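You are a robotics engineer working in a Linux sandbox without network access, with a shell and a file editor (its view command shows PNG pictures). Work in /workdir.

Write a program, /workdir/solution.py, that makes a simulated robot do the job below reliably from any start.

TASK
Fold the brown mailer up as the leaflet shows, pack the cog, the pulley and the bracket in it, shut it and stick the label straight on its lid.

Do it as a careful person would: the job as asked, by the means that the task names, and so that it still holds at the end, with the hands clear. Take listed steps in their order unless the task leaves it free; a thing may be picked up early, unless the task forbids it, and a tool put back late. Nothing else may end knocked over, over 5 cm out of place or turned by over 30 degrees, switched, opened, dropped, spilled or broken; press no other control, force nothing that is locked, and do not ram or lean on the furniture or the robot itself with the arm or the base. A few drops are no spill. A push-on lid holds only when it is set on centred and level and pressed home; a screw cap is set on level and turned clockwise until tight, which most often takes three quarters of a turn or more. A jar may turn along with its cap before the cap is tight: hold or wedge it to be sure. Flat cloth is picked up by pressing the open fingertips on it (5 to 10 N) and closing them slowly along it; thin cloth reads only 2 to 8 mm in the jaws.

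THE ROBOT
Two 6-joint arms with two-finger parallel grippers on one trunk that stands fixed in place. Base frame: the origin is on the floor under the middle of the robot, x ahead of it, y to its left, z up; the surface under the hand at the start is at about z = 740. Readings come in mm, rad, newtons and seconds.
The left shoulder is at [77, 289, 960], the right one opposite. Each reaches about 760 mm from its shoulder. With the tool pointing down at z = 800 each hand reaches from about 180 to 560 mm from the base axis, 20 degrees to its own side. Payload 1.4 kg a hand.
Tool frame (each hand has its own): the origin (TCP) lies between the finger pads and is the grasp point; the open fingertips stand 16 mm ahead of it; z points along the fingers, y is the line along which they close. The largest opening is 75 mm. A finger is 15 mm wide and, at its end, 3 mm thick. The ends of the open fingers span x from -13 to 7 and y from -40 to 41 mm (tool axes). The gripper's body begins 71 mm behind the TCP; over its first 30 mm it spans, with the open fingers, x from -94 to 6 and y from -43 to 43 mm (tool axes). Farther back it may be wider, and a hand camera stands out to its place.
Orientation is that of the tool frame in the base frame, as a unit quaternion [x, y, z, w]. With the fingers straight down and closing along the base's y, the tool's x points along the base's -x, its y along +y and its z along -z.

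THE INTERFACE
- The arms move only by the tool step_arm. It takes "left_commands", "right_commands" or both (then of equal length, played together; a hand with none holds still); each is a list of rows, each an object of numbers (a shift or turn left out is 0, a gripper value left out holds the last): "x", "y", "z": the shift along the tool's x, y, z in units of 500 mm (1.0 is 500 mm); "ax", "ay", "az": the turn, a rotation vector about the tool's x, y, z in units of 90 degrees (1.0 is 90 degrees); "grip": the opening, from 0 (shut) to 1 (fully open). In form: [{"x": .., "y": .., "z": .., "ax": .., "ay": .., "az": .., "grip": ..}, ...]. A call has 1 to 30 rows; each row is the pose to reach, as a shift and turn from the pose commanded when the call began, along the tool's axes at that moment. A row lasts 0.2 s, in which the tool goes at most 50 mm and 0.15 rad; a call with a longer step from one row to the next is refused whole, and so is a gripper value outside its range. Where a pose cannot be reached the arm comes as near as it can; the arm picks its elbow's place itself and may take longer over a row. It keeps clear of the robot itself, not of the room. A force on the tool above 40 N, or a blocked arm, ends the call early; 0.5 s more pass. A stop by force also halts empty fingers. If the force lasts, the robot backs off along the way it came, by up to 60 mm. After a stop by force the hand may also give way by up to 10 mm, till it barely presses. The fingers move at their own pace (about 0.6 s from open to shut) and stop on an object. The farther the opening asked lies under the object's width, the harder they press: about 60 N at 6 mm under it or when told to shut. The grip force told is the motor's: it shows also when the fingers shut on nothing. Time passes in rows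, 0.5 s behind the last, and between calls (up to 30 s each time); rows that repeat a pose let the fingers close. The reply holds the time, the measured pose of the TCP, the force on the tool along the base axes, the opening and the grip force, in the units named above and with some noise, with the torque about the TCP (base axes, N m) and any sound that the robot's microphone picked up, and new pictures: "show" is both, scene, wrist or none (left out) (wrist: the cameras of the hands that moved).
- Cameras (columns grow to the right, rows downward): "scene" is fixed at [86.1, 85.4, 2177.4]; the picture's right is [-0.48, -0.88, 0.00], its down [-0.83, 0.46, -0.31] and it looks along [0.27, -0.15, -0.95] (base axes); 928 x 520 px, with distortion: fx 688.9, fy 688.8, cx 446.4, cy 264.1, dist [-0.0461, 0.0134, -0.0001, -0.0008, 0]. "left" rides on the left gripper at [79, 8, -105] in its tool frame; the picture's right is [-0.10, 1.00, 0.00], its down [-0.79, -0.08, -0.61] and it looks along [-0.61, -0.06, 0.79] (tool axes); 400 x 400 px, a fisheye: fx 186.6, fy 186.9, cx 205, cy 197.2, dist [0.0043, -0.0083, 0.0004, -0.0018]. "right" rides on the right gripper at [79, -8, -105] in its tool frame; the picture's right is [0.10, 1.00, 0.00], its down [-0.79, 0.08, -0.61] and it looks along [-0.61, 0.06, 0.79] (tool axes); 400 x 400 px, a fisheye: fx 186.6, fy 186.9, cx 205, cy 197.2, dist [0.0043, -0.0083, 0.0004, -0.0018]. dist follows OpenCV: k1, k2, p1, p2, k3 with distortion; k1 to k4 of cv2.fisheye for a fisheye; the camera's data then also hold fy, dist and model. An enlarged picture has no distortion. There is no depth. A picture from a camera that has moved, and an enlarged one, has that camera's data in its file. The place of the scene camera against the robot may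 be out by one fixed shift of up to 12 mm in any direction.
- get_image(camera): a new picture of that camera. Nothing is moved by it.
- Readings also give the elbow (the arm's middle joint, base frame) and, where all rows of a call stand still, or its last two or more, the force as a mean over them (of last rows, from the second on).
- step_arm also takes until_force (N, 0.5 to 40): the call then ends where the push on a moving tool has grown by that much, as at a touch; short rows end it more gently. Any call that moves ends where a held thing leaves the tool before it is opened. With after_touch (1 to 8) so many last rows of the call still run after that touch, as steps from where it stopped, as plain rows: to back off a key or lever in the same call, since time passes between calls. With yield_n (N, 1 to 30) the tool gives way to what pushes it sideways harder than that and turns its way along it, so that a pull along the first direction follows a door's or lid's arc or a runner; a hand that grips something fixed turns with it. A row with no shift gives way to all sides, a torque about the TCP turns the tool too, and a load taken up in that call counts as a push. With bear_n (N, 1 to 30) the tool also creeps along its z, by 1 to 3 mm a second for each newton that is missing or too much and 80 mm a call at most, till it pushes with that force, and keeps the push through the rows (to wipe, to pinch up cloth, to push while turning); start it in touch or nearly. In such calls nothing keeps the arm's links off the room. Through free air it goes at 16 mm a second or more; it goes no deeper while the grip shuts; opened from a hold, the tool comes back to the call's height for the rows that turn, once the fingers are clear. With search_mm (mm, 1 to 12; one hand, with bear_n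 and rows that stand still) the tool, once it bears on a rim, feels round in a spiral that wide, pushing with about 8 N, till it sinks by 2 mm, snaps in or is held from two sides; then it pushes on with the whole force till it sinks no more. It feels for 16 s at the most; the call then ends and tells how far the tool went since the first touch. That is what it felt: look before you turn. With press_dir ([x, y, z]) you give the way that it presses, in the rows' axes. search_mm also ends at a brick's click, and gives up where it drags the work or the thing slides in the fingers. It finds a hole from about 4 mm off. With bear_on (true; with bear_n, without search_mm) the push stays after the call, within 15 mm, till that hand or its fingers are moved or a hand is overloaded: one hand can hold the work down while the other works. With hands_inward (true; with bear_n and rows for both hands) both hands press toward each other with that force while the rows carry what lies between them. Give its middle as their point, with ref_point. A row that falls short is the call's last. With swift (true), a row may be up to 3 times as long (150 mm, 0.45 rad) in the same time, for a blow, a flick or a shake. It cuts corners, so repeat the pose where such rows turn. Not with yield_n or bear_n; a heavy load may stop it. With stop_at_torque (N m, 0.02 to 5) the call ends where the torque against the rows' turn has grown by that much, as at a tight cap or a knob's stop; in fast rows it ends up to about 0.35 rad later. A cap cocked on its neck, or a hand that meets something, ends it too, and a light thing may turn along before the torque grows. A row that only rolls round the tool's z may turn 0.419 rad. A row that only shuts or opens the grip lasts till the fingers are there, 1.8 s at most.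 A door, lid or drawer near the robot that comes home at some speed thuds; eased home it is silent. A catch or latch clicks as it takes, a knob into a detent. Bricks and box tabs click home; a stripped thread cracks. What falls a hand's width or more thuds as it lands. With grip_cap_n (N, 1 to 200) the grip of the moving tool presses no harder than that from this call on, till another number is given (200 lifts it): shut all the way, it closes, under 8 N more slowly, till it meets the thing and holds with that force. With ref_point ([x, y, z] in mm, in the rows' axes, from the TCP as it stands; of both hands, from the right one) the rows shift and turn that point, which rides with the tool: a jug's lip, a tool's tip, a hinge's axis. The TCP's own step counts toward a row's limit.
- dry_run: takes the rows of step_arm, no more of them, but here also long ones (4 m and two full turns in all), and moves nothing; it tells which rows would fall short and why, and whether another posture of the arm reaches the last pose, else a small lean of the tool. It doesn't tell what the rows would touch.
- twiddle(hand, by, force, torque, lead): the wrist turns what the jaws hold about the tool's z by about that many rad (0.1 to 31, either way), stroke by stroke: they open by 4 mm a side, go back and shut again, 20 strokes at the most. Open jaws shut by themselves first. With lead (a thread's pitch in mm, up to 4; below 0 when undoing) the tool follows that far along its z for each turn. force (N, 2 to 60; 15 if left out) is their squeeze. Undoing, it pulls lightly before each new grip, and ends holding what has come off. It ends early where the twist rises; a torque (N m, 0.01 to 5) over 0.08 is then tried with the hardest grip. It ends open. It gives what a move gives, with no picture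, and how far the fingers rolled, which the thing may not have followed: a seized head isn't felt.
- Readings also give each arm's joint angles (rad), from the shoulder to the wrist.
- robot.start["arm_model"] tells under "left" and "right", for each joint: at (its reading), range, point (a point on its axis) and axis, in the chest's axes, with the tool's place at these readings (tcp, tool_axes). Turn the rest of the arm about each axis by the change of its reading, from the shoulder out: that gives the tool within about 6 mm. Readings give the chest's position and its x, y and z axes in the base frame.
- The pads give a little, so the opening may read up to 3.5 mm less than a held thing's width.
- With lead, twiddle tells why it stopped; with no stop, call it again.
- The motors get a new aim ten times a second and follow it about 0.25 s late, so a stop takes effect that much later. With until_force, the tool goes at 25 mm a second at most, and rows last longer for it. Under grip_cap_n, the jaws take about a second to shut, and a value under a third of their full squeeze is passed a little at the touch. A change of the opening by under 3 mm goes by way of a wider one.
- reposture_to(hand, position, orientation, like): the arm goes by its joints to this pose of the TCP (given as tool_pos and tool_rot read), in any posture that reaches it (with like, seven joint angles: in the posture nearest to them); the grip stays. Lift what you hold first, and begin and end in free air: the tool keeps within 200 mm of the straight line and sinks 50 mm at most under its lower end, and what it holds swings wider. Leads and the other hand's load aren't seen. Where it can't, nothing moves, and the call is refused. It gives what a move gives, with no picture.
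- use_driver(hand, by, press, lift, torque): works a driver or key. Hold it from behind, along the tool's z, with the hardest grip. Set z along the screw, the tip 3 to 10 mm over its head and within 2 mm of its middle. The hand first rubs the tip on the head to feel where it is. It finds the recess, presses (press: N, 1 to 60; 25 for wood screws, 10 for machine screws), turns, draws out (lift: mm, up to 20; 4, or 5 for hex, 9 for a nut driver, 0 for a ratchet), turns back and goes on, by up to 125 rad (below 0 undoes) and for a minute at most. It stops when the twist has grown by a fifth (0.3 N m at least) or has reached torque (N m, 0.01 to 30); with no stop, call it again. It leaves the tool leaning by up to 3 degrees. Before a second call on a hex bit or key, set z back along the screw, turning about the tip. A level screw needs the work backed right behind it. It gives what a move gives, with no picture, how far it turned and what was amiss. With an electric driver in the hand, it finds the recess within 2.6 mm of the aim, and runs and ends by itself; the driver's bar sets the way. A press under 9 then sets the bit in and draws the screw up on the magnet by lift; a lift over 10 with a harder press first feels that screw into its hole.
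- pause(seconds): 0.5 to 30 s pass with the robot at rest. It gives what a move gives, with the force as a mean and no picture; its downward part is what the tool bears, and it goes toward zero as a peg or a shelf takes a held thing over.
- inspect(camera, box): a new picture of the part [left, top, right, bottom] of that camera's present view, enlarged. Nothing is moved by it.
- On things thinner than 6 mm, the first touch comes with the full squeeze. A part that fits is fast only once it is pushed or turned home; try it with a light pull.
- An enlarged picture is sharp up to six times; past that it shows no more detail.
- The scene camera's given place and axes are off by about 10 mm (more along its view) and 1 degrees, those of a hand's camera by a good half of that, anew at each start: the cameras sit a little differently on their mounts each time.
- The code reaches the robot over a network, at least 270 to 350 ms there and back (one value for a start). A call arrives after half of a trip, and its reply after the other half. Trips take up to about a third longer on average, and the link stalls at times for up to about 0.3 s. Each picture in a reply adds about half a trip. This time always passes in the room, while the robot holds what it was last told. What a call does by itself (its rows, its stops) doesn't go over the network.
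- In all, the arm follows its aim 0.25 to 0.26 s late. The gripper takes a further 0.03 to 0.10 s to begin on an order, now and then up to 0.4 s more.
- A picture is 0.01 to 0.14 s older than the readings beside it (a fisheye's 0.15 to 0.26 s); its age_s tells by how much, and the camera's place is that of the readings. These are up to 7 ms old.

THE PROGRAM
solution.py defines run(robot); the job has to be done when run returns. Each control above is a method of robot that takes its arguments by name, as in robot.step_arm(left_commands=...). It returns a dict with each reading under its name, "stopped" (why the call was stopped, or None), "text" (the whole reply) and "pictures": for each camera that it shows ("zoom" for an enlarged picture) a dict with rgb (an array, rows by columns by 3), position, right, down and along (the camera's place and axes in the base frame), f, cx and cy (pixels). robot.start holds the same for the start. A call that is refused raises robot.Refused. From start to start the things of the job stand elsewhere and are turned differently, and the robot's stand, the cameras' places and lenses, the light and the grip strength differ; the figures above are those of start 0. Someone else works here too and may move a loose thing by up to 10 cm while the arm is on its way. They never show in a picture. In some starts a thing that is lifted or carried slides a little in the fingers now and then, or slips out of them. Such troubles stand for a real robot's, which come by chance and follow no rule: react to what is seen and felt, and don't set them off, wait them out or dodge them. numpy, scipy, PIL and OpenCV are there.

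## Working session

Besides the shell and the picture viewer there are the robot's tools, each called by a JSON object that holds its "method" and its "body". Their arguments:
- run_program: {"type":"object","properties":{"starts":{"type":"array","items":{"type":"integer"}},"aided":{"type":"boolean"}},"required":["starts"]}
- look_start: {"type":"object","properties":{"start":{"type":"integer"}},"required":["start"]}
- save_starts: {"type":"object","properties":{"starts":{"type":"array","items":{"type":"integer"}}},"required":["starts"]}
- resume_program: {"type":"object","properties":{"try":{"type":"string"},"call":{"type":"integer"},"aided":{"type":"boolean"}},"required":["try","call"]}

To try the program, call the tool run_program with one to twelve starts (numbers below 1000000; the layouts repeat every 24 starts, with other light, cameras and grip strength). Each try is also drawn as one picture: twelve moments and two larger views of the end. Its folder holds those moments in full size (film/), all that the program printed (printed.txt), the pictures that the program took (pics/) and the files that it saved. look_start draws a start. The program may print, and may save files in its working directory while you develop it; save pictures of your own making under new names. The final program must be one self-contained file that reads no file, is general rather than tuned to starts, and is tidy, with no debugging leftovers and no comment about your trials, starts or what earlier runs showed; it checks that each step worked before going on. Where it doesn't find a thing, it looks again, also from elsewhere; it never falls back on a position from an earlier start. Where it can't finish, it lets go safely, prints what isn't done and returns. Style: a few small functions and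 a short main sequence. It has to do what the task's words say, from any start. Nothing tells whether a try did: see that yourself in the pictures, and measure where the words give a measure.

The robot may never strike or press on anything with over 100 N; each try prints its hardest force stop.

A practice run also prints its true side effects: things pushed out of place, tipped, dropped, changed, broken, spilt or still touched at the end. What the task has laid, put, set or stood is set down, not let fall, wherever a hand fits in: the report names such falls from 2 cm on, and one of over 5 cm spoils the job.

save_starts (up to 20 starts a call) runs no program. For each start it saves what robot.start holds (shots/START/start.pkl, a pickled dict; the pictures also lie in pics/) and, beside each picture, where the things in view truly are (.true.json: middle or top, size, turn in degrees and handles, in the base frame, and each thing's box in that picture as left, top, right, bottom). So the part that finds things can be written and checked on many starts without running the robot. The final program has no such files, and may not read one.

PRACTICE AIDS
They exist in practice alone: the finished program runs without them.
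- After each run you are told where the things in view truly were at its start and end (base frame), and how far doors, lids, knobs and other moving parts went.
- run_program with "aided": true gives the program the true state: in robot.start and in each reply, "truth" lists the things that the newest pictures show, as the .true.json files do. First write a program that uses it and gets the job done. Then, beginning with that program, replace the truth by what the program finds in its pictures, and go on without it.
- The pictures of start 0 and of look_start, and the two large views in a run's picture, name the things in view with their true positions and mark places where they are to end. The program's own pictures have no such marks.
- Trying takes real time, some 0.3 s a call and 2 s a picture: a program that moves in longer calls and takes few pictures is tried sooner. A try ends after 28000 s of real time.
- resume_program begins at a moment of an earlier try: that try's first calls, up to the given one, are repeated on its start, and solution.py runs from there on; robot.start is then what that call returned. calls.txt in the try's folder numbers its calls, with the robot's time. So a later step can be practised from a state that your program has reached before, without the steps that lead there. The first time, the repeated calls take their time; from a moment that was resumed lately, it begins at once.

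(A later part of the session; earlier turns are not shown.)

```bash
cd /workdir; cat dev/parts.py dev/main.py dev/lab.py
```

```text
from fold import *

# ---------------------------------------------------------------- the parts
def circle(radius, centre=(0, 0)):
    return np.array([arc((*centre, 0), radius, a, EX, EY)[:2] for a in range(0, 360, 12)])


def prism(outline, height):
    return [raised(outline, z) for z in range(0, height + 1, 2)]


class Part(NamedTuple):
    """Its shape in slices, its colour (the logarithms of red to green and of green to blue) and its place along the box."""
    slices: list
    colour: tuple
    place: float


PARTS = {
    'cog': Part(prism(circle(20.5), 16), (0.7, -1.1), -51),
    'bracket': Part(prism(vec((-22, -16), (22, -16), (22, -10), (-16, -10), (-16, 16), (-22, 16)), 16)
                    + prism(vec((-16, -10), (10, -10), (-16, 11)), 4), (-1.2, 0.17), 51),
    'pulley': Part(prism(circle(18.5), 16), (0.4, 2.2), 0),
}
PARTS_AREA = table_pose(490, 230)
PAD = (0.5, 0, -6)      # where the fingers hold a part (fingertip frame)
PACKING_PITCH = 40
HULL = np.array([(x, y * w, z) for z, back, w in ((0, -6, 38), (-20, -22, 43), (-50, -48, 55), (-75, -94, 62))
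                 for x in (6, back) for y in (-1, 1)] + [(97, y, z) for y in (-20, 20) for z in (-116, -140)], float)


def spot_part(view, name, near, radius, least=0.4, swing=180):
    """The pose of a part that the view shows within radius of a pose, or None."""
    part, chart = PARTS[name], Chart(view, near @ shift(0, 0, 8), radius, max(1.0, radius / 200))
    chroma = view.chroma()
    along = chroma @ unit(part.colour)
    coloured = (along > 0.52 * np.linalg.norm(part.colour)) & (along > 0.96 * np.linalg.norm(chroma, axis=-1))
    score = chart.of(np.where(coloured, 1.0, -0.3 * (view.rgb.max(-1) > 70)))
    pose, mean = chart.match(score, part.slices, near, range(-swing, swing + 1, 4) if name == 'bracket' else [0])
    spot_part.mean = mean  #D
    return pose if mean > least else None


def find_part(rig, name, overview):
    """Look closely at where a part shows from above or, if it does not, search for it with the hands' cameras."""
    pose = spot_part(overview, name, PARTS_AREA, 380, 0.08)
    if pose is not None:
        pose = spot_part(rig.scene_view(apply(pose, raised(circle(70)))), name, pose, 60)
    for hand, x, y in ((rig.left, 330, 420), (rig.left, 480, 300), (rig.left, 330, 220), (rig.right, 400, -300)):
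        if pose is None:
            rig.jump(hand, posture((x, y, TABLE + 260), 180, 10))
            rig.wait()
            pose = spot_part(rig.hand_view(hand), name, table_pose(x + 100, y), 260)
            park(rig, hand)
    if pose is None:
        raise Failed(f'the {name} is nowhere to be seen')
    note('found', name, pose, spot_part.mean)  #D
    return pose


def find_parts(rig, names):
    overview = rig.scene_view(apply(PARTS_AREA, raised(circle(390))))
    return {name: find_part(rig, name, overview) for name in names}


def grasps(name, pitches):
    """Ways to take a part: the fingertips' pose in its frame, and its width there."""
    if name == 'bracket':
        ways = [((0, -13, 10), heading, 44) for heading in (-90, 90)]
        ways += [(point, along + back + askew, 6) for point, along in (((11, -13, 17), 0), ((-19, 9, 17), 90))
                 for back in (0, 180) for askew in (-40, -20, 0, 20, 40) if len(pitches) > 1]
    else:
        ways = [((0, 0, 10), heading, np.ptp(PARTS[name].slices[0]) + 2) for heading in range(0, 360, 15)]
    return [(posture(point, heading, pitch, 0, PAD), width) for point, heading, width in ways for pitch in pitches
            if pitch < 43 + point[2] / 2]


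def ease(hand, pose, others):
    """How freely the hand takes this pose at the table between other parts: 1 with ease, under 0 not at all."""
    hull = apply(pose, HULL)
    gaps = [np.maximum(hull[:, 0] - 162, hull[:, 2] - 860).min()]
    gaps += [np.maximum(np.linalg.norm(hull[:, :2] - T[:2, 3], axis=1) - 26, hull[:, 2] - TABLE - 18).min() for T in others]
    return min(1.0, min(gaps) / 20, solve_arm(hand.name, pose)[1] / 0.25) if min(gaps) > -25 else -9.0


def best_grasp(hand, name, pose, others, pitches):
    """The easiest way to take the part: its ease, the fingertips' pose in the part's frame, and the width there."""
    homeward = unit(vec(60, 300 * hand.side, TABLE) - pose[:3, 3])
    def rated(grasp, width):
        T = pose @ grasp
        askew = (0.5 * abs(grasp[0, 1] * grasp[1, 1]) + 0.2 * (grasp[1, 3] > 0)) * (name == 'bracket')
        return ease(hand, T, others) + 0.1 * (np.cross(EZ, T[:3, 1]) @ homeward - 1) - 0.1 * abs(T[2, 2] + 0.8) - askew, grasp, width
    ways = [way for way in grasps(name, pitches) if (pose @ way[0])[:3, 0] @ homeward > -0.4]
    return max((rated(*way) for way in ways), key=lambda way: way[0])


def pick(rig, hand, name, places, pitches):
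    """Take a part, with a last look from close by. Gives the fingertips' pose in its frame, or None if it is not held."""
    others = [pose for other, pose in places.items() if other != name]
    _, grasp, width = best_grasp(hand, name, places[name], others, pitches)
    rig.move(hand, Step(grip=min(OPEN, width + 28)))
    rig.jump(hand, shift(0, 0, 110) @ places[name] @ grasp)
    rig.wait()
    seen = spot_part(rig.hand_view(hand), name, places[name], 70, swing=12)
    note('close look', name, None if seen is None else ((inverse(places[name]) @ seen)[:2, 3], yaw_of(inverse(places[name]) @ seen)), spot_part.mean)  #D
    if seen is not None and np.linalg.norm(seen[:3, 3] - places[name][:3, 3]) < 20:
        rig.move(hand, shift(0, 0, 25) @ seen @ grasp, shift(0, 0, 8) @ seen @ grasp, seen @ grasp, Step(), *SHUT, Step(), speed=100)
        note('grasped', hand.opening, width)  #D
        if max(1.5, width - 7) < hand.opening < max(20, width + 5) and rig.move(hand, shift(0, 0, 35) @ seen @ grasp, speed=70, loose=False):
            return grasp
        rig.move(hand, Step(grip=min(OPEN, width + 28)), Step())
    rise(rig, hand)
    return None


def rise(rig, hand):
    rig.move(hand, Step(push=FREE), shift(0, 0, max(0, TABLE + 130 - hand.goal[2, 3])) @ hand.goal)
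    park(rig, hand)


def is_ready(hand, name, places, table):
    """Whether the part lies out of the mailer's way, and so that it can be taken for packing."""
    others = [pose for other, pose in places.items() if other != name]
    return table.is_aside(places[name], 34) and best_grasp(hand, name, places[name], others, [PACKING_PITCH])[0] > 0.4


def put_aside(rig, hand, name, places, table):
    """Move a part to the nearest place where it is ready for packing."""
    others = [pose for other, pose in places.items() if other != name]
    grasp = pick(rig, hand, name, places, (-10, 5, 20, 30, PACKING_PITCH, 47, 51))
    if grasp is None:
        return
    def laid(x, y):
        heading = np.degrees(np.arctan2(300 * hand.side - y, 60 - x))
        return table_pose(x, y, heading - yaw_of(grasp))
    def cost(pose):
        crowding = sum(max(0, 85 - np.linalg.norm(pose[:3, 3] - other[:3, 3])) for other in others)
        fit = min(ease(hand, pose @ grasp, others), best_grasp(hand, name, pose, others, [PACKING_PITCH])[0])
        return np.linalg.norm(pose[:3, 3] - places[name][:3, 3]) / 600 + crowding / 20 - 2 * fit
    spots = [laid(x, y) for x in range(380, 641, 40) for y in range(340, 561, 35) if table.is_aside(table_pose(x, y), 46)]
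    if name == 'bracket' and grasp[0, 3] > 7:
        spots = [spot @ planar(0, 0, yaw) for spot in spots for yaw in (-65, 65)]
    first, last = places[name], min(spots, key=cost, default=places[name])
    swing = yaw_of(last @ grasp) % 360 - yaw_of(first @ grasp) % 360
    way = [shift(*t * (last[:3, 3] - first[:3, 3]) + 35 * EZ) @ first @ planar(0, 0, t * swing) @ grasp for t in (0.33, 0.67, 1)]
    note('aside', name, first[:2, 3], last[:2, 3], swing)  #D
    if rig.move(hand, *way, speed=120, loose=False):
        rig.move(hand, last @ grasp, Step(push=-1.5 * EZ), speed=60, loose=False)
    rig.move(hand, Step(grip=min(OPEN, hand.opening + 20), push=FREE), Step(), Step())
    rise(rig, hand)


def make_ready(rig, names, table, only=None):
    """Bring the parts (or only one of them) out of the mailer's way and within easy reach. Gives their poses."""
    for _ in range(4 * len(names)):
        places = find_parts(rig, names)
        waiting = [name for name in names if only in (None, name) and not is_ready(rig.left, name, places, table)]
        if not waiting:
            return places
        put_aside(rig, rig.left, max(waiting, key=lambda name: places[name][1, 3]), places, table)
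    raise Failed('the parts cannot be brought out of the way')


def lay_in(box, hand, x):
    """Set the held part down on the floor of the box."""
    bank, opening = 18 * np.sign(x), hand.opening + 9
    pose = posture((x, 7 if x else 11, 13 + 0.35 * abs(bank)), -90, PACKING_PITCH if x else 38, bank, PAD)
    way = [shift(*p) @ pose for p in ((170, -50, 110), (0, -45, 110), (-0.25 * x, -15, 70), (-0.12 * x, -3, 28))]
    if box.rig.move(hand, shift(0, 0, 50) @ hand.goal, *box.path(hand, way[:2]), speed=120, loose=False):
        box.move(hand, *way[2:], pose, Step(push=-2 * EZ), speed=70, loose=False)
        box.move(hand, Step(grip=opening, push=FREE), Step(), Step(), *way[:0:-1], speed=70)
        box.move(hand, way[0])
    rise(box.rig, hand)


def is_packed(box, name):
    """Whether the part shows inside the box, from above or else to the left hand's camera."""
    rig, floor = box.rig, box.pose @ shift(0, 0, CARD)
    def shows(view):
        pose = spot_part(view, name, floor, 100)
        note('packed?', name, None if pose is None else (inverse(floor) @ pose)[:2, 3], spot_part.mean)  #D
        return pose is not None and np.all(np.abs((inverse(floor) @ pose)[:2, 3]) < (80, 45))
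    if shows(rig.scene_view(apply(floor, raised(circle(120))))):
        return True
    box.expect(check=0)
    rig.jump(rig.left, box.pose @ posture((-150, -40, 160), -110, -10))
    rig.move(rig.left, Step(box.pose @ posture((0, 10, 110), -130, -10), OPEN), Step(), Step())
    view = rig.hand_view(rig.left)
    rig.move(rig.left, box.pose @ posture((-200, -40, 160), -110, -10))
    park(rig, rig.left)
    return shows(view)


def pack(box, table):
    rig, names = box.rig, list(PARTS)
    for _ in range(5 * len(PARTS)):
        box.look()
        places = make_ready(rig, names, table, names[0])
        if pick(rig, rig.left, names[0], places, [PACKING_PITCH]) is not None:
            lay_in(box, rig.left, PARTS[names[0]].place)
            box.look()
            names = names[1:] if is_packed(box, names[0]) else names
        if not names:
            return
    raise Failed(f'the {names[0]} does not get into the box')
from label import *

# ---------------------------------------------------------------- the job
def find_blank(rig):
    view, middle = rig.scene_view(), table_pose(470, 0)
    chart = Chart(view, middle, 500, 5)
    blank, mean = chart.match(chart.of(card_map(view, middle)), faces_of({}), middle, range(0, 360, 3))
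    require(mean > 0.6, 'the flat mailer is not to be seen')
    return blank


def measure(box, count):
    for _ in attempts('the flat mailer cannot be measured'):
        try:
            box.pose = calibrate(box.rig, find_blank(box.rig), count)
            note('G', box.pose)  #D
            return
        except Failed as trouble:
            note(trouble)  #D
            print(f'Looking again: {trouble}.')


def survey(box):
    rig = box.rig
    for hand in rig.hands:
        park(rig, hand)
    measure(box, 6)
    box.table = table = Table(rig.scene_view(), box.pose, find_parts(rig, PARTS).values(), find_label(rig))
    note('table', table.front, table.left, table.flat[:2, 3], table.upright[:2, 3])  #D


def clear(box):
    make_ready(box.rig, list(PARTS), box.table)


def bring(box):
    bring_blank(box, box.table.flat)
    for hand in box.rig.hands:
        rise(box.rig, hand)


def recalibrate(box):
    measure(box, len(VIEWPOINTS))
    make_ready(box.rig, list(PARTS), box.table)


def walls(box):
    for hand in box.rig.hands:
        beside(box, hand)
    box.folds = dict.fromkeys(box.folds, 0.0)
    box.look()
    start_walls(box)
    carry(box, box.rig.left, box.table.upright)
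    box.look()


def overbend(box):
    repeat('the front wall does not stay up', overbend_front, box)
    repeat('the back wall does not stay up', overbend_back, box)
    leave_handle(box, box.rig.left)
    box.move(box.rig.left, posture((200, -20, 130), -90, 20))
    box.look()


def right_side(box):
    make_side(box, box.rig.right, box.rig.left)


def right_lock(box):
    lock_side(box, box.rig.right, box.rig.left)
    leave_side(box, box.rig.right)
    box.look(front=86, back=88)


def left_side(box):
    make_side(box, box.rig.left, box.rig.right)


def left_lock(box):
    lock_side(box, box.rig.left, box.rig.right)
    leave_side(box, box.rig.left)
    for hand in box.rig.hands:
        rise(box.rig, hand)
    box.look(front=88, back=88)


def packing(box):
    pack(box, box.table)


def labelling(box):
    box.look()
    stick_label(box)
    box.look()


PHASES = [survey, clear, bring, recalibrate, walls, overbend, right_side, right_lock, left_side, left_lock, packing, fold_flaps, shut_lid, labelling]
from shape import *
from main import *
from exp import body_gap,table_gap,both_gaps,offset
import traceback,time
def fmt(a):
    if isinstance(a,(float,np.floating)): return f'{a:.2f}'.rstrip('0').rstrip('.') if abs(a)<10 else f'{a:.0f}'
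    if isinstance(a,(tuple,list,np.ndarray)): return '('+' '.join(fmt(round(x,1) if isinstance(x,float) else x) for x in a)+')'
    return str(a)
ab=lambda k:''.join(w[0] for w in k.split()).upper() if ' ' in k else k
class Box(Mailer):
    G=np.eye(4);PEEK=False
    def expect(s,**k): pass
    def fine(s,side): pass
    def peek(s,tag,hand=None,c=(0,0,0),part=(0,0,0),**k):
        if not s.PEEK: return
        s.rig.scene_view(apply(s.pose,vec(*c)+130*np.array([(-1,-1,0),(1,1,0),(-1,1,0),(1,-1,0)])))
        if not hand: return s.S.log(' .',tag,s.S.changes())
        I=np.diag([-hand.side,1,1,1])@inverse(s.pose);f=lambda v:' '.join(f'{x:.0f}' for x in v);o=vec(*part)*(1,-hand.side,1)
        s.S.log(' .',tag,f(apply(I@hand.goal,o)),'|',f(apply(I@hand.pose,o)),'| F',f(I[:3,:3]@hand.force),'|',hand.opening,s.S.changes())
    def look(s,*a,**k):
        import inspect
        who=[f.function for f in inspect.stack(0)[1:] if f.function not in('is_bent','has_stayed')][0]+('*' if a and a[0] else '');prior=(s.pose,dict(s.folds),k)
        try: super().look(*a,**k)
        finally:
            e='';T=None
            if any(t['name']=='brown mailer' for t in s.S.truth):
                T=s.G@true_box(s.S.truth,False);d=xyyaw(inverse(T)@s.pose);tf=true_folds(s.S.truth)
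                e=('ERR '+fmt(d) if np.abs(d).max()>1.6 else '')+''.join(f' !{ab(n)}{s.folds[n]-v:+.0f}' for n,v in tf.items() if abs(s.folds[n]-v)>(5 if n in('front','back','lid') else 12))
            s.S.log(who,s.S.changes() if T is not None else fmt(xyyaw(s.pose))+' '+' '.join(f'{ab(n)}={v:.0f}' for n,v in s.folds.items() if abs(v-prior[1][n])>2.5),e,fmt(s.seen) if s.seen<.75 else '')
            v=s.rig.last;rgb=v.rgb;v.rgb=cv2.imencode('.png',np.uint8(rgb))[1];pickle.dump((who,v,prior,T,dict(s.S.folds),s.pose,s.folds),open(f'look{s.S.n}.pkl','wb'));v.rgb=rgb
class SpyRig(Rig):
    def view(s,*a):
        s.last=super().view(*a);return s.last
def runner(first='survey',last='labelling',state=None,peek=(),extra=None):
    def run(robot):
        n0=int(re.findall(r'state(\d+)',state)[0]) if state else 0
        S=Spy(robot,n0)
        if state:
            box,job,S.folds=pickle.load(open(state,'rb'));box.rig.robot=S;S.changes();box.table=job.get('table') or box.table
            for h in box.rig.hands:
                if not hasattr(h,'lens'): h.lens=View(S.get_image(camera=h.name)['pictures'][h.name])
        else: box,job=Box(SpyRig(S)),{}
        box.S=S
        def tell(*a):
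            if a[0]=='G':
                if S.truth: box.G=a[1]@inverse(true_box(S.truth));S.log('G',fmt(xyyaw(a[1])-xyyaw(true_box(S.truth))))
            elif a[0]=='found':
                t=[t for t in S.truth if t['name']==a[1]];d=wrap(xyyaw(inverse(box.G)@a[2])-[*t[0]['centre'][:2],t[0]['yaw']])[:2+(a[1] in('bracket','label'))] if t else xyyaw(a[2])
                if np.abs(d).max()>3 or a[3]<.65: S.log('found',a[1],fmt(d),fmt(a[3]))
            else: S.log(*map(fmt,a))
        NOTES[0]=tell;names=[p.__name__ for p in PHASES];t0=time.time()
        try:
            for p in ([extra] if extra else PHASES[names.index(first):names.index(last)+1]):
                box.PEEK=p.__name__ in peek;S.stops=0;p(box)
                box.S=box.rig.robot=box.rig.last=None;pickle.dump((box,job,S.folds),open(f'state{S.n}_{p.__name__}.pkl','wb'));box.S=box.rig.robot=S
                S.log('==',p.__name__)
        except Exception:
            S.log('FAIL',' '.join(re.sub(r'File ".*/(\w+).py", line (\d+), in',r'\1:\2',l.strip()) for l in traceback.format_exc().split('\n')[2:] if not l.startswith('    '))[-500:])
    return run
def resume(run,after,last=None,**k):
    import glob
    names=[p.__name__ for p in PHASES];first=names[min(names.index(after)+1,len(names)-1)]
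    return runner(first,last or first,glob.glob(f'/workdir/runs/{run}/state*_{after}.pkl')[0],**k)
def load(run,phase):
    import glob
    return pickle.load(open(glob.glob(f'/workdir/runs/{run}/state*_{phase}.pkl')[0],'rb'))[:2]
def picture(run,n):
    """the picture of call n"""
    import glob
    t=open(f'/workdir/runs/{run}/full.txt').read();calls=[int(c) for c in re.findall(r'^#(\d+) (?:inspect|get_image)',t,re.M)]
    fs=sorted(glob.glob(f'/workdir/runs/{run}/pics/*.png'),key=lambda f:int(f.split('/')[-1].split('_')[0]))[-len(calls):];f=fs[calls.index(n)]
    return View({**json.load(open(f[:-3]+'json')),'rgb':cv2.imread(f)[...,::-1]})
def angles(run,n,hand):
    t=open(f'/workdir/runs/{run}/full.txt').read()+f'\n#{n+1} ';t=t[:t.index(f'\n#{n+1} ')]
    g=lambda k:eval(re.findall(hand.name+'_'+k+r': ([^\n]*)',t)[-1])
    hand.read({f'{hand.name}_{k}':g(k) for k in('tool_rot','tool_pos','joint angles','opening','ft_force')})
```

```bash
cd /workdir; cat dev/steps.py
```

```text
from table import *

FLOOR_HOLD = pointing((33, 0, 3), 178, 62, 0, (6, 0, 0))
REAR_HOLD = pointing((44, 28, 3), 190, 62, 0, (6, 0, 0))
FLAP_HOLD = posture((-143, 0, 3), -82, 12, -43, (6, 0, 0))
HOLD = 19.0
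SIDE_PANELS = ('outer', 'top', 'inner', 'front ear', 'back ear')


def handle(y, pitch, slope=50):
    """The pose that pinches the raised end of the side flap."""
    return about(vec(168, 0, 1.4), EY, 90 - slope) @ posture((168, y, 48), -90, pitch)


def regrip(box, hand, pose):
    box.move(hand, Step(grip=12), pose, *SHUT)
    require(hand.holds_card(), 'the side flap slipped from the fingers')


def scoop_flap(box, hand, helper):
    """Raise the end of a flat side flap by pressing a finger against its edge, and shut the fingers round it."""
    def edge(angle, radius, push=FREE):
        opening = np.interp(angle, (20, 80), (50, 20))
        return Step(posture(arc((166, 0, 0), radius, angle, EX), -90, 0, -6, (0, -opening / 2, 0)), opening, push)
    box.move(hand, edge(15, 82))
    box.move(hand, edge(0, 77), edge(0, 77, -2 * EZ), edge(0, 69.5, -2 * EZ), speed=40)
    box.move_both({hand: [Step(push=(-9, 0, -2))], helper: [Step(push=(-5, 0, -16))]}, speed=40)
    box.move(hand, *(edge(a, 69.5, -arc(FREE, 9 * min(1, (75 - a) / 40), max(0, a - 10), EX)) for a in sweep(5, 55)), speed=60)
    box.move_both({hand: [edge(68, 62, -2 * EX), edge(76, 52, -2 * EX), Step(handle(0, 0, 76), 12, FREE), *SHUT],
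                   helper: [Step(push=-15 * EZ)]}, speed=60)


def lift_flap(box, hand, helper):
    """While the helper holds a side flap down, take its end and start both its creases, so that it stays up as a handle."""
    box.expect(check=0)
    for _ in attempts(f'the {hand.name} flap does not come up'):
        box.move_both({hand: [Step(posture((220, 0, 90), -90), 50)], helper: [Step(shift(120, 0, 90) @ FLAP_HOLD, 0)]})
        box.press(helper, FLAP_HOLD, 0, 14)
        if box.has_stayed():
            scoop_flap(box, hand, helper)
            if hand.holds_card():
                break
        box.release(helper)
        box.look()
    box.move(hand, *(Step(shift(-2, 0, 4) @ handle(0, 0, a), None, (-4, 0, 8)) for a in (76, 86)), speed=60)
    box.move(hand, Step(push=FREE), *(handle(0, 0, a) for a in sweep(85, 50)))
    box.expect(**{hand.name + '_top': 20, hand.name + '_inner': 25})


def tipped(angle):
    """The floor tipped up about its back crease (above 0) or its front crease (below 0)."""
    return about(vec(0, np.copysign(HALF_DEPTH, angle), CARD / 2), -EX, angle)


def tip_over(box, hand, grasp, first, last):
    box.move(hand, *(tipped(a) @ grasp for a in sweep(first, last)), speed=80)


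def carry(box, hand, target):
    """Slide the blank to a new place by its pinched flap."""
    grasp = inverse(box.pose) @ hand.goal
    box.rig.move(hand, *(blend(box.pose, target, t) @ grasp for t in np.linspace(0, 1, 5)), speed=80)
    box.pose = target


def take_handle(box, hand, grasp):
    for _ in attempts(f'the {hand.name} flap cannot be pinched'):
        box.move(hand, Step(handle(0, 0, 55) @ shift(0, 0, -70), 40), handle(0, 0, 45) @ shift(0, 0, -30))
        box.move(hand, handle(0, 0, 45), Step(grip=15), grasp, *SHUT, speed=80)
        if hand.holds_card():
            return
        leave_handle(box, hand)
        box.look(**{hand.name + '_inner': 32})


def leave_handle(box, hand):
    box.move(hand, Step(grip=25), handle(0, 0, 48), handle(0, 0, 55) @ shift(0, 0, -70))


def start_walls(box):
    left, right = box.rig.hands
    lift_flap(box, right, left)
    leave_handle(box, right)
    box.release(left, 60)
    box.look(right_top=12, right_inner=32)
    lift_flap(box, left, right)
    grasp = handle(5, -20)
    regrip(box, left, grasp)
    box.release(right, 30)
    box.press(right, posture((30, -85, 3), 0, 25, 5, (6, 0, 0)), 0, HOLD)
    tip_over(box, left, grasp, 0, -58)
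    tip_over(box, left, grasp, -58, -30)
    box.release(right, 100)
    tip_over(box, left, grasp, -30, 0)
    box.press(right, posture((55, 113, 3), 0, 35, 0, (6, 0, 0)), 0, HOLD, 60)
    regrip(box, left, handle(-20, 38))
    for grasp, first, top, rest, then in ((handle(-20, 38), 0, 60, 30, handle(-20, 80)), (handle(-20, 80), 30, 88, 46, handle(0, 20))):
        tip_over(box, left, grasp, first, top)
        tip_over(box, left, grasp, top, rest)
        regrip(box, left, tipped(rest) @ then)
    box.release(right, 20)
    box.move(right, posture((220, 113, 60), 0, 35, 0), shift(190, 0, 150) @ FLOOR_HOLD)
    tip_over(box, left, handle(0, 20), 46, -4)
    box.expect(check=1)
    box.look(back=36, front=26, left_top=12, left_inner=36)
    require(left.holds_card(), 'the side flap slipped from the fingers')


def against_handle(box, steps, **options):
    """The right hand pushes along the box's depth, and the left one, on the flap, takes the counter force."""
    left, right = box.rig.hands
    grasp, counter = handle(0, 0), []
    for step in steps:
        (x, y, z), (_, along, down) = apply(step.pose, step.part), step.push
        height = max(0, z + down * (HALF_DEPTH - y * np.sign(along)) / max(abs(along), 0.1))
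        counter.append(Step(grasp, None, (0, -along * min(1, 0.4 + height / 40), 0), apply(inverse(grasp), (-x, y, height))))
    box.move_both({right: steps, left: counter}, **options)


def overbend_back(box):
    left, right = box.rig.hands
    def behind(a, push=0.0):
        x, *lean = (np.interp(a, (58, 100, 125, 160), v)
                    for v in ((42, 50, 60, 60), (170, 187, 194, 192), (10, 40, 44, 43), (100, 82, 71, 58)))
        radius = np.interp(a, (62, 100, 125, 133), (186, 165, 88, 56))
        tip = arc(arc((x, HALF_DEPTH, 1.4), radius, a, EY), 3, a - 90, EY)
        return Step(pointing(tip, *lean, (6, 0, 0)), 0, arc(FREE, push / radius, a + 90, EY), FREE)
    start = behind(53).pose
    box.move(right, shift(130, -130, 60) @ start, shift(115, 0, 0) @ start)
    box.expect(check=0)
    tip_over(box, left, handle(0, 0), 0, -30)
    box.peek('tilted')
    box.move(right, start, behind(60))
    tip_over(box, left, handle(0, 0), -30, 0)
    box.peek('flat')
    for a0, a1 in ((62, 100), (100, 125), (125, 133), (133, 146), (146, 152)):
        against_handle(box, [behind(a, np.interp(a, (50, 85, 133, 146, 152), (0, 220, 220, 550, 750))) for a in sweep(a0, a1)], speed=100)
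        box.peek(a1, right, (0, 60, 0), (6, 0, 0), back=a1)
    against_handle(box, [behind(a, np.interp(a, (85, 150), (0, 150))) for a in sweep(150, 72, 6)])
    box.expect(check=1, back=87)
    box.move(right, shift(100, 0, 20) @ behind(72).pose, shift(190, 0, 150) @ FLOOR_HOLD)
    return box.is_bent(right, 'back', 82, 62)


def overbend_front(box):
    left, right = box.rig.hands
    def hook(a, push=0.0):
        tip = arc(arc((55, -HALF_DEPTH, 0), WALL, a, -EY), -13, max(a, 70), -EY)
        return Step(posture(tip, 0, 25, 20, (0, 22, 0)), 44, arc(FREE, push, a + 90 + max(0, 45 - a), -EY))
    box.press(right, REAR_HOLD, 0, HOLD, 60)
    leave_handle(box, left)
    box.look()
    box.move(left, Step(shift(0, -20, 60) @ hook(25).pose, 44), shift(0, -10, 0) @ hook(25).pose)
    box.expect(check=0)
    box.move(left, *(hook(a, np.interp(a, (25, 58, 140), (0, 4, 6.5))) for a in sweep(25, 140)), speed=60)
    box.peek('hook', left, part=(0, 22, 0), front=140)
    for a, f in ((148, 11), (153, 14)):
        box.move(left, hook(a, f), speed=60)
        box.peek('hook', left, part=(0, 22, 0))
    box.move(left, *(hook(a, np.interp(a, (80, 140), (0, 5))) for a in sweep(140, 76)), shift(0, -3, 60) @ hook(76).pose)
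    box.expect(check=1, front=84)
    box.folds.update({'left front ear': -15, 'right front ear': -15})
    bent = box.is_bent(left, 'front', 81, 58)
    take_handle(box, left, handle(0, 0))
    box.release(right, 100)
    return bent


def fold_ear(box, hand, side):
    name = hand.name + (' back ear' if side > 0 else ' front ear')
    leans = ((168, 165), (33, 40), (-34, -32)) if side > 0 else ((155, 180), (42, 48), (-25, -22))
    def at(a, push=0.0):
        tip = arc((EAR_FOLD, side * 55.5, 23), 38, a - 7, EX, -side * EY)
        return Step(pointing(tip, *(np.interp(a, (0, 135), v) for v in leans)), 0,
                    arc(-EZ * push * np.interp(a, (70, 130), (0, 0.8)), push, a + 90, EX, -side * EY))
    start = shift(0, min(0, side * 6), 0) @ at(-28).pose
    box.move(hand, Step(shift(45, 0, 66) @ start @ frame(turn(EZ, 15)), 0), shift(22, 0, 12) @ start, start)
    box.expect(check=0)
    last = 158 if side > 0 else 140
    for a0, a1 in ((-5, 110), (110, last)):
        box.move(hand, *(at(a, np.interp(a, (0, 20, 60, 140), (0, 1.5, 1.8, 3.3))) for a in sweep(a0, a1)), speed=50)
        box.peek(a1, hand, (-hand.side * 40, side * 50, 0), **{name: a1})
    box.move(hand, *(at(a, np.interp(a, (80, 140), (0, 2.5))) for a in sweep(last, 55, 20)))
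    box.expect(check=1, **{name: 77})
    box.move(hand, shift(40, 0, 60) @ at(55).pose @ frame(turn(EZ, 12)))
    return box.is_bent(hand, name, 79 if side > 0 else 91, 50)


def raise_side(box, hand):
    def carried(a):
        return shift(*arc((HALF_LENGTH - 168, 0, 0), 74.8, a, EX)) @ handle(-10, 25, np.interp(a, (0, 88), (50, 102)))
    n, c = hand.name, (-hand.side * 90, 0, 0)
    box.expect(check=0)
    take_handle(box, hand, carried(0))
    box.move(hand, *map(carried, sweep(0, 88)), speed=80)
    box.peek('raised', hand, c, **{n + '_outer': 80})
    box.move(hand, *map(carried, sweep(88, 50)), Step(grip=30), shift(0, 0, 40) @ carried(50))
    box.look(**{hand.name + '_outer': 40})


def straddle(x, z, opening, tilt, push=FREE, lean=27, y=-12):
    return Step(about(vec(x, y, z), EX, lean) @ posture((x, y, z), -90, 0, -tilt, (6, opening / 2, 0)), opening, vec(*push))


def palm(opening, force):
    """The hand astride the rolled wall, pressing its top with the palm."""
    x = min(90, 98 - opening / 2)
    return Step(straddle(x, 10, 0, 0, FREE, 42, 19).pose, opening, -force * EZ, (6, x - 90, -87))


def roll_side(box, hand):
    def over(a):
        tip = arc(arc((HALF_LENGTH, 0, 0), 74.8, a, EX), 45, a + np.interp(a, (48, 90), (36, 62)), EX)
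        return straddle(*tip[::2], 60, min(40, a + 6))
    n, c = hand.name, (-hand.side * 80, 0, 0)
    box.move(hand, straddle(210, 150, 60, 20), straddle(200, 80, 60, 30))
    box.move(hand, *map(over, sweep(26, 90)), straddle(48, 76, 52, 25, (0, 0, -2), 30, -5),
             straddle(50, 52, 46, 10, (0, 0, -1.5), 38, 10), speed=60)
    box.peek('over', hand, c, (6, 22, 0), **{n + '_outer': 90, n + '_back_ear': 90, n + '_front_ear': 90})
    box.move(hand, straddle(52, 30, 46, 0, (0, 0, -2), 40, 18), palm(46, 1), palm(46, 6), speed=40)
    box.folds.update({f'{hand.name} {part}': a for part, a in zip(SIDE_PANELS, (90, 35, 110, 90, 90))})
    box.peek('astride', hand, c, (6, 0, 0))


def front_hold(height, angle=90):
    return about(vec(0, -HALF_DEPTH, CARD / 2), EX, 90 - angle) @ posture((55, -HALF_DEPTH, height), 0, 33, 0, (6, 0, 0))


def hold_front(box, hand, station=None, angle=90, force=13):
    """Pinch the front wall upright, slide the box to a station if one is given, and bear down on it."""
    for _ in attempts('the front wall cannot be pinched'):
        box.move(hand, Step(shift(50, 0, 0) @ front_hold(130, 82), 44), front_hold(90, 82))
        box.move(hand, front_hold(42, 84), Step(front_hold(42, min(angle, 86)), 8), *SHUT, speed=80)
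        if hand.holds_card():
            break
        leave_front(box, hand)
        box.look()
    if station is not None:
        carry(box, hand, station)
    box.move(hand, Step(front_hold(42, angle), None, -force * EZ), speed=80)


def leave_front(box, hand):
    box.move(hand, Step(push=FREE), Step(grip=26), Step(), shift(25, 0, 0) @ front_hold(90, 84), speed=80)
    box.move(hand, shift(110, 0, 0) @ front_hold(150, 84))


def behind_lid(a, push=0.0):
    return Step(pointing(arc((52, HALF_DEPTH + 3, 1), 185, a, EY), 170, 25, 100, (6, 0, 0)), 0, -push * EY)


def hold_back(box, hand):
    box.move(hand, Step(shift(140, -130, 60) @ behind_lid(55).pose, 0), shift(110, 0, 0) @ behind_lid(55).pose, behind_lid(57))
    box.expect(check=0)
    box.move(hand, behind_lid(75, 0.2), behind_lid(92, 0.6), speed=60)
    box.peek('back', hand, (0, 70, 0), (6, 0, 0))


def leave_back(box, hand):
    box.move(hand, behind_lid(65), shift(110, 0, 20) @ behind_lid(65).pose, shift(140, -130, 60) @ behind_lid(55).pose)
    box.expect(check=1, back=83)


def press_home(box, hand):
    """Squeeze the rolled wall shut and press it down till its tab clicks into the floor."""
    c = (-hand.side * 80, 0, 0)
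    clicks = box.rig.clicks
    box.move(hand, palm(hand.grip, 2), palm(10, 2), palm(12, 13), speed=40)
    box.peek('closed', hand, c, (6, 0, 0))
    for force, opening in ((20, 12), (24, 10), (27, 12), (27, 10)):
        if box.rig.clicks == clicks:
            box.move(hand, palm(6, force), Step(), Step(), palm(opening, force), Step(), Step(), speed=40)
            box.peek(force, hand, c, (6, 0, 0))
    box.move(hand, palm(14, 6), speed=80)
    return box.rig.clicks > clicks


def lock_side(box, hand, helper):
    """The tab only goes in while the front and back walls stand upright, so the helper holds them in turn."""
    for hold, leave, opening in 2 * ((hold_back, leave_back, 46), (hold_front, leave_front, 20)):
        box.move(hand, palm(opening, 6), speed=60)
        box.look()
        hold(box, helper)
        locked = press_home(box, hand)
        leave(box, helper)
        if locked:
            box.folds.update({f'{hand.name} {part}': 90.0 for part in SIDE_PANELS})
            return
    raise Failed(f'the {hand.name} wall does not lock')


def leave_side(box, hand):
    box.move(hand, palm(24, 0), straddle(75, 30, 30, 0, FREE, 38, 8), straddle(75, 100, 30, 0, FREE, 35, -20), speed=80)
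    box.move(hand, straddle(180, 160, 30, 0, FREE, 20, -60))


def make_side(box, hand, helper):
    hold_front(box, helper, box.table.upright)
    box.folds['front'] = 90.0
    box.look()
    for side in (1, -1):
        repeat(f'a {hand.name} ear does not fold in', fold_ear, box, hand, side)
    raise_side(box, hand)
    roll_side(box, hand)
    leave_front(box, helper)
```

```bash
cd /workdir; cat dev/shut.py dev/label.py; cat sm.sh lg.sh fl.sh mont.sh sub.py last.sh
```

```text
from steps import *

# ---------------------------------------------------------------- shutting the lid
HINGE = vec(0, 54.5, 69.4)
LID = TUCK_FOLD - LID_FOLD


def swung(lid, tuck=0.0):
    """How the upright lid, or its tuck flap, moves as their creases bend."""
    return shift(0, np.interp(lid, (0, 15), (0, -4)), 0) @ about(HINGE, EX, lid) @ about(HINGE + LID * EZ, EX, tuck)


def steady(box, hand):
    """Bear on the top of a side wall from outside, clear of the lid's way."""
    pose = about(vec(88, 5, 71), EY, 45) @ posture((88, 5, 71), -90, 10, 0, (6, 4.5, 0))
    box.move(hand, Step(shift(70, -30, 50) @ pose, 9), shift(20, 0, 5) @ pose)
    box.move(hand, shift(0, 0, 3) @ pose, Step(), Step(), Step(pose, None, -9 * EZ), speed=40)
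    stayed = box.has_stayed()
    if not stayed:
        box.release(hand)
    return stayed


def fold_tuck(box, hand):
    first, spot = max(0, box.folds['tuck'] - 10), HINGE + (42, 1.4, LID + 42)
    def at(a, opening=None, push=0.0):
        lid = np.interp(a, (30, 88, 100), (-2, -6, 2))
        pose = swung(lid, a) @ about(spot, EX, min(0, 76 - a - lid)) @ pointing(spot, 180, 22, 0, (6, -(opening or 2) / 2, 0))
        return Step(pose, opening, push * unit((HINGE - 8 * EY - apply(swung(lid, a), spot)) * (0, 1, 1)))
    start, away = at(first).pose, shift(100, -40, 0) @ at(0).pose @ frame(turn(EX, 15))
    box.move(hand, Step(away, 50), shift(55, 0, 10) @ start, start, *SHUT)
    box.expect(check=0)
    box.move(hand, *(at(a, None, np.interp(a, (40, 82), (0, 5))) for a in sweep(first, 82)), speed=80)
    box.peek('tuck', hand, (0, 50, 150))
    for a0, a1 in ((85, 105), (105, 116)):
        box.move(hand, *(at(a, np.interp(a, (85, 122), (4, 30)), 5) for a in sweep(a0, a1)), speed=60)
        box.peek('tuck', hand, (0, 50, 150))
    box.move(hand, *(at(a, 40) for a in sweep(110, 70, 20)), shift(70, 0, 5) @ at(70, 40).pose, away)
    box.expect(check=1)
    return box.is_bent(hand, 'tuck', 62, 40)


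def fold_wing(box, hand):
    def at(x, y, opening):
        return Step(pointing(HINGE + (WING_FOLD + x, 2 + y, 45), np.interp(x, (-20, 60), (180, 155)), 25, 0, (0, opening / 2, 0)), opening)
    c = (-hand.side * 70, 50, 120)
    box.move(hand, Step(shift(0, 0, 70) @ at(90, 25, 58).pose, 58), at(85, 25, 58), at(42, 25, 58))
    box.expect(check=0)
    box.move(hand, *(at(*arc(FREE, 46, a, EX, -EY)[:2], 58) for a in sweep(-20, 70)), speed=80)
    box.peek('wing', hand, c)
    box.move(hand, *(at(*arc(FREE, 46, a, EX, -EY)[:2], 58) for a in sweep(70, 120)), speed=80)
    box.peek('wing', hand, c)
    box.move(hand, at(-35, -22, 30), at(-38, -9, 11), Step(), Step(), speed=60)
    box.peek('wing', hand, c)
    box.move(hand, at(-30, -35, 45), at(0, -45, 58), at(30, -35, 58), shift(0, 0, 60) @ at(90, -35, 58).pose)
    box.expect(check=1, **{hand.name + '_wing': 92})
    return box.is_bent(hand, hand.name + ' wing', 90, 72)


def astride(lid, depth, opening, tilt, push=0.0, pull=0.0, slack=0.0):
    """The rear finger on the lid, this deep below its end, and the other before the tuck flap. The hand pushes toward the
    hinge and pulls round it."""
    rear = apply(swung(lid), HINGE + (15 if tilt > 20 or lid < 70 else 25, 1.4 + slack, LID - depth))
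    pose = about(rear, EX, tilt) @ posture(rear, 0, 30, 0, (6, -opening / 2, 0))
    return Step(pose, opening, swung(lid)[:3, :3] @ (0, 0.3 * push - pull, -push))


def tuck_in(box, hand):
    """Squeeze the tuck flap under the lid and swing both down. Tells whether the flap went in behind the front wall."""
    a = max(0, box.folds['lid'] - 5)
    start = astride(a, -42, 54, min(a, 40), slack=20)
    box.move(hand, Step(shift(100, -40, 10) @ start.pose, 54), shift(0, 0, 15) @ start.pose)
    box.expect(check=0)
    box.move(hand, start, *(astride(a, depth, opening, min(a, 40), push, 0, slack) for depth, opening, push, slack
                            in ((-15, 54, 2.5, 18), (5, 54, 3.5, 14), (22, 50, 4, 8), (28, 44, 3, 0))), speed=50)
    box.peek('squeezed', hand, (0, 0, 100), tuck=110)
    swing = [way for way in ((20, 30, 41, 12, 2, 1.5), (45, 32, 39, 28, 1, 2.5), (66, 34, 38, 40, 0, 3), (76, 34, 38, 28, 0, 3.3)) if way[0] > a]
    box.move(hand, *(astride(*way) for way in swing), speed=50)
    box.peek('in', hand, (0, 0, 100), lid=76)
    note('tucked', (hand.pose - hand.goal)[:3, 3], hand.opening, box.S.changes() if hasattr(box, 'S') else '')  #D
    if hand.pose[2, 3] < hand.goal[2, 3] + 14:
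        return True
    box.move(hand, astride(45, 30, 50, 28), astride(-15, 25, 50, 0), astride(0, 20, OPEN, 0, slack=6), astride(0, -60, OPEN, 0, slack=6), speed=80)
    return False


def press_lid(box, hand):
    """Lift the front finger over the front wall, press the lid home and draw the wall up to it."""
    box.move(hand, astride(78, 32, 40, 4, 0, 3.3), astride(80, 20, 50, 4, 0, 3), speed=50)
    box.peek('over', hand, (0, 0, 100))
    box.move(hand, astride(88, 20, 50, 20, 0, 3), astride(88, 20, 16, 20, 0, 3), Step(), Step(), speed=40)
    box.peek('drawn', hand, (0, 0, 100))
    box.move(hand, astride(88, 20, 50, 20, 0, 3), astride(90, 20, 50, 20, 0, 5), speed=40)
    box.peek('pressed', hand, (0, 0, 100))
    box.move(hand, astride(88, 20, 50, 20), shift(0, 0, 50) @ astride(88, 20, 50, 20).pose, speed=40)


def beside(box, hand):
    box.rig.jump(hand, box.pose @ for_hand(hand, posture((220, -20, 150), -90, 15)))


def fold_flaps(box):
    left, right = box.rig.hands
    for hand in box.rig.hands:
        beside(box, hand)
    box.look()
    for hand, helper in ((right, left), (left, right)):
        hold_front(box, helper, box.table.upright, 85, 7)
        box.look()
        if hand is right:
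            repeat('the tuck flap does not fold', fold_tuck, box, hand)
        repeat(f'the {hand.name} wing does not fold', fold_wing, box, hand)
        leave_front(box, helper)
    box.look()


def shut_lid(box):
    left, right = box.rig.hands
    box.folds['lid'] = 0.0
    for _ in attempts('the lid does not stay shut'):
        repeat('the box does not stay put', steady, box, right)
        tucked = box.folds['lid'] > 68 or tuck_in(box, left)
        if tucked:
            press_lid(box, left)
        box.move(left, posture((200, 0, 220), -45, 20))
        box.release(right, 30)
        box.move(right, Step(posture((170, -60, 90), -30, 20), OPEN), Step(), Step())
        box.look(right, lid=90 if tucked else 10, tuck=90 if tucked else 60)
        if box.folds['back'] + box.folds['lid'] > 174:
            break
    for hand in box.rig.hands:
        rise(box.rig, hand)
from shut import *

# ---------------------------------------------------------------- the label
LABEL = raised(both_halves([(30, -40), (30, 40)]))
FEEDER_AREA = planar(500, -380, 0, TABLE + 75)
LABEL_SPOT = vec(21, 2, 71)     # the label's middle on the lid (box frame)
PINCH = vec(0, -29, 0)          # where the label is held (its own frame)


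def spot_label(view, near, radius, yaws, least=0.8):
    """The pose of the label within the plane of a pose near it, or None."""
    chart, light = Chart(view, near, radius, 0.8), view.rgb.min(-1)
    pale = chart.of((view.chroma().sum(-1) < 0.42) & (light > 0.6 * np.percentile(chart.of(light), 97)))
    score = np.where(cv2.morphologyEx(pale, cv2.MORPH_CLOSE, np.ones((9, 9))) > 0.5, 1, -chart.of(0.3 + 0.7 * (view.rgb[..., 0] > 75)))
    pose = chart.match(score, [LABEL], near, yaws)[0]
    pose, mean = chart.match(score, [LABEL], pose, np.arange(-3, 3.1, 0.5))
    spot_label.mean = mean  #D
    return pose if mean > least else None


def feeder_places(view):
    """The two places that are most like a dark block with the table's wood all round it."""
    chart, warmth, light = Chart(view, FEEDER_AREA, 380, 4), view.chroma().sum(-1), view.rgb[..., 0]
    dark, wood = chart.of((light < 100) & (warmth < 0.3)), chart.of((light > 70) & (warmth > 0.3))
    inner, outer = (cv2.blur(image, (size, size), borderType=cv2.BORDER_CONSTANT) for image, size in ((0.5 * dark - wood, 27), (wood, 61)))
    score = inner + 1.5 * outer
    for _ in range(2):
        best = chart.points.reshape(-1, 3)[score.argmax()]
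        score[np.linalg.norm(chart.points - best, axis=-1) < 130] = 0
        yield frame(p=best)


def find_label(rig):
    """Find the label that juts out from the top of its feeder, from above or else with the right hand's camera."""
    for feeder in feeder_places(rig.scene_view()):
        near = apply(feeder, raised(circle(145)))
        label = spot_label(rig.scene_view(near), feeder, 145, range(0, 180, 4))
        if label is None and feeder[0, 3] > 300:
            rig.jump(rig.right, posture((min(480, feeder[0, 3] - 50), max(-480, feeder[1, 3]), TABLE + 190), 180, 10))
            rig.wait()
            label = spot_label(rig.hand_view(rig.right, near), feeder, 145, range(0, 180, 4))
            park(rig, rig.right)
        if label is not None:
            break
    require(label is not None, 'the label is not on its feeder')
    label = label if (inverse(label) @ feeder)[1, 3] > 0 else label @ planar(0, 0, 180)
    note('found', 'label', label, spot_label.mean)  #D
    return label


def offered(dip, height=0.0):
    """The label with its far edge over its place on the lid, and its near end raised by dip (box frame)."""
    return shift(*LABEL_SPOT + (0, 40, 1 + height)) @ frame(turn(EX, -dip)) @ shift(0, -40, 0)


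def take_label(box, hand, label):
    """Pinch the label's free end and peel it off. Gives the fingertips' pose in the label's frame, or None."""
    def rating(dip, slant, roll):
        grasp = pointing(PINCH, 90 + slant, 0, roll)
        taking, laying = label @ about(PINCH, EX, -dip) @ grasp, box.pose @ offered(30) @ grasp
        return min(ease(hand, T, []) for T in (taking, taking @ shift(0, 0, -40), laying)) - dip / 100 - abs(slant - 15) / 200
    dip, slant, roll = max(((dip, slant, roll) for dip in (35, 45, 55) for slant in range(-30, 46, 15) for roll in (90, -90)),
                           key=lambda way: rating(*way))
    note('label way', dip, slant, roll, rating(dip, slant, roll))  #D
    rig, grasp = box.rig, pointing(PINCH, 90 + slant, 0, roll)
    pose = label @ about(PINCH, EX, -dip) @ grasp
    rig.move(hand, Step(grip=44))
    rig.jump(hand, shift(0, 0, 60) @ pose @ shift(0, 0, -45))
    rig.move(hand, pose @ shift(0, 0, -45), Step(), Step())
    seen = spot_label(rig.hand_view(hand), label, 90, range(-12, 13, 4))
    note('close look', None if seen is None else ((inverse(label) @ seen)[:2, 3], yaw_of(inverse(label) @ seen)), spot_label.mean)  #D
    if seen is not None and np.linalg.norm(seen[:3, 3] - label[:3, 3]) > 12:
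        rise(rig, hand)
        return None
    rig.move(hand, pose, *SHUT, speed=60)
    rig.move(hand, *(shift(*label[:3, :3] @ (0, 0.25 * z, z)) @ pose for z in (45, 100)), speed=50)
    return about(PINCH, EX, 4) @ grasp


def lay_label(box, hand, helper, grasp):
    """Set the label's far edge on the lid, hold it there with the other hand, and draw the fingers out from its near end."""
    def held(dip, height=0.0, bend=0.0):
        return offered(dip, height) @ about(PINCH, EX, -bend) @ grasp
    box.move(hand, shift(150, 20, 0) @ held(38, 50), held(34, 20))
    box.rig.wait()
    expected = hand.pose @ inverse(grasp)
    seen = spot_label(box.rig.scene_view(apply(expected, raised(circle(90)))), expected, 90, range(-30, 31, 4), 0.55)
    note('in hand', None if seen is None else ((inverse(expected) @ seen)[:2, 3], yaw_of(inverse(expected) @ seen)), spot_label.mean)  #D
    if seen is None:
        return False
    grasp = inverse(seen) @ hand.goal
    box.look()
    box.move(helper, Step(grip=0))
    box.rig.jump(helper, box.pose @ for_hand(helper, shift(140, 0, 90) @ fingertip(0, 26)))
    box.move_both({hand: [held(34, 12)], helper: [shift(10, 0, 35) @ fingertip(0, 26)]})
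    box.move(hand, held(33), held(18, 0, 15), speed=40)
    box.press(helper, fingertip(0, 26), 0, 4)
    box.move(hand, held(13, 0, 20), Step(grip=10), Step(), *(shift(*p) @ held(13, 0, 20) for p in ((5, -12, 3), (20, -40, 8))), speed=35)
    box.move(hand, shift(130, -10, 70) @ held(13, 0, 35))
    box.release(helper, 14)
    return True


def fingertip(x, y):
    """The left hand's pose (given as for the right) that presses on this point of the stuck label."""
    return posture((LABEL_SPOT + (x, y, 0)) * (-1, 1, 1), 0, 30, 0, (6, 0, 0))


def dab_label(box, hand):
    """Press the label on, row by row from its far end."""
    spots = [(x, y) for y, side in zip((33, 16, 0, -16, -33), (1, -1, 1, -1, 1)) for x in (-21 * side, 0, 21 * side)]
    for x, y in spots:
        pose, above = fingertip(x, y), shift(0, 0, 14 - 0.12 * y) @ fingertip(x, y)
        box.move(hand, above, pose, Step(push=-4 * EZ), Step(), Step(push=FREE), above, speed=70)


def stick_label(box):
    rig = box.rig
    for _ in range(3):
        grasp = take_label(box, rig.right, find_label(rig))
        laid = grasp is not None and lay_label(box, rig.right, rig.left, grasp)
        park(rig, rig.right)
        if laid:
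            box.look()
            dab_label(box, rig.left)
            box.move(rig.left, posture((200, 0, 200), -45, 20))
            park(rig, rig.left)
            return
    raise Failed('the label does not come off its feeder')
#!/bin/bash
# summary of runs from number $1: last $2 lines of each log
for d in /workdir/runs/*; do n=$(basename $d); if [ $((10#${n%%_*})) -ge $1 ]; then echo -n "--- $n: "; cut -c1-${3:-260} $d/log.txt | sed 's/ *$//' | tail -${2:-3} | tr '\n' ';' | sed 's/;#/; /g'; echo; fi; done
#!/bin/bash
# log of run $1 from call $2 to $3
awk -v a=${2:-0} -v b=${3:-9999} '{n=substr($1,2)+0; if(n>=a&&n<=b) print}' /workdir/runs/$1*/log.txt | cut -c1-300 | sed 's/ *$//' | tr '\n' ';' | sed 's/;#/; /g'; echo
#!/bin/bash
# readings of run $1, hand $2, calls $3..$4
awk -v a=$3 -v b=$4 '/^#[0-9]+ /{n=substr($1,2)+0; p=(n>=a&&n<=b)} p' /workdir/runs/$1*/full.txt | grep -E "^#|$2_tool_pos|$2_opening|$2_ft_force|^box" | tr '\n' ' ' | sed "s/$2_//g; s/ #/\n#/g; s/tool_pos: //g; s/ft_force:/F/g; s/opening:/o/g; s/step_arm //g; s/'commands': //g" | grep -v inspect | cut -c1-${5:-200}
#!/bin/bash
# montage of last run's pictures: cols width indices...
d=$(ls -d /workdir/runs/* | tail -1); c=$1; w=$2; shift; shift
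F=($(ls $d/pics/*.png | sort -V)); o=()
if [ $# -eq 0 ]; then o=("${F[@]}"); else for i in "$@"; do o+=("${F[$i]}"); done; fi
python /workdir/tile.py /workdir/v/a.png $c $w "${o[@]}"
def sub(f,a,b):
    f='/workdir/dev/'+f+'.py';s=open(f).read();assert s.count(a)==1,(f,a,s.count(a));open(f,'w').write(s.replace(a,b))
def between(f,a,b,new):
    f='/workdir/dev/'+f+'.py';s=open(f).read();i=s.index(a);j=s.index(b,i+1) if b else len(s);open(f,'w').write(s[:i]+new+s[j:])
#!/bin/bash
n=$(ls -d /workdir/runs/* | tail -1 | xargs basename | cut -d_ -f1)
for d in /workdir/runs/${n}_*; do echo "--- $(basename $d)"; cut -c1-${2:-400} $d/log.txt | sed 's/ *$//' | tail -${1:-200} | tr '\n' ';' | sed 's/;#/; /g'; echo; done
```

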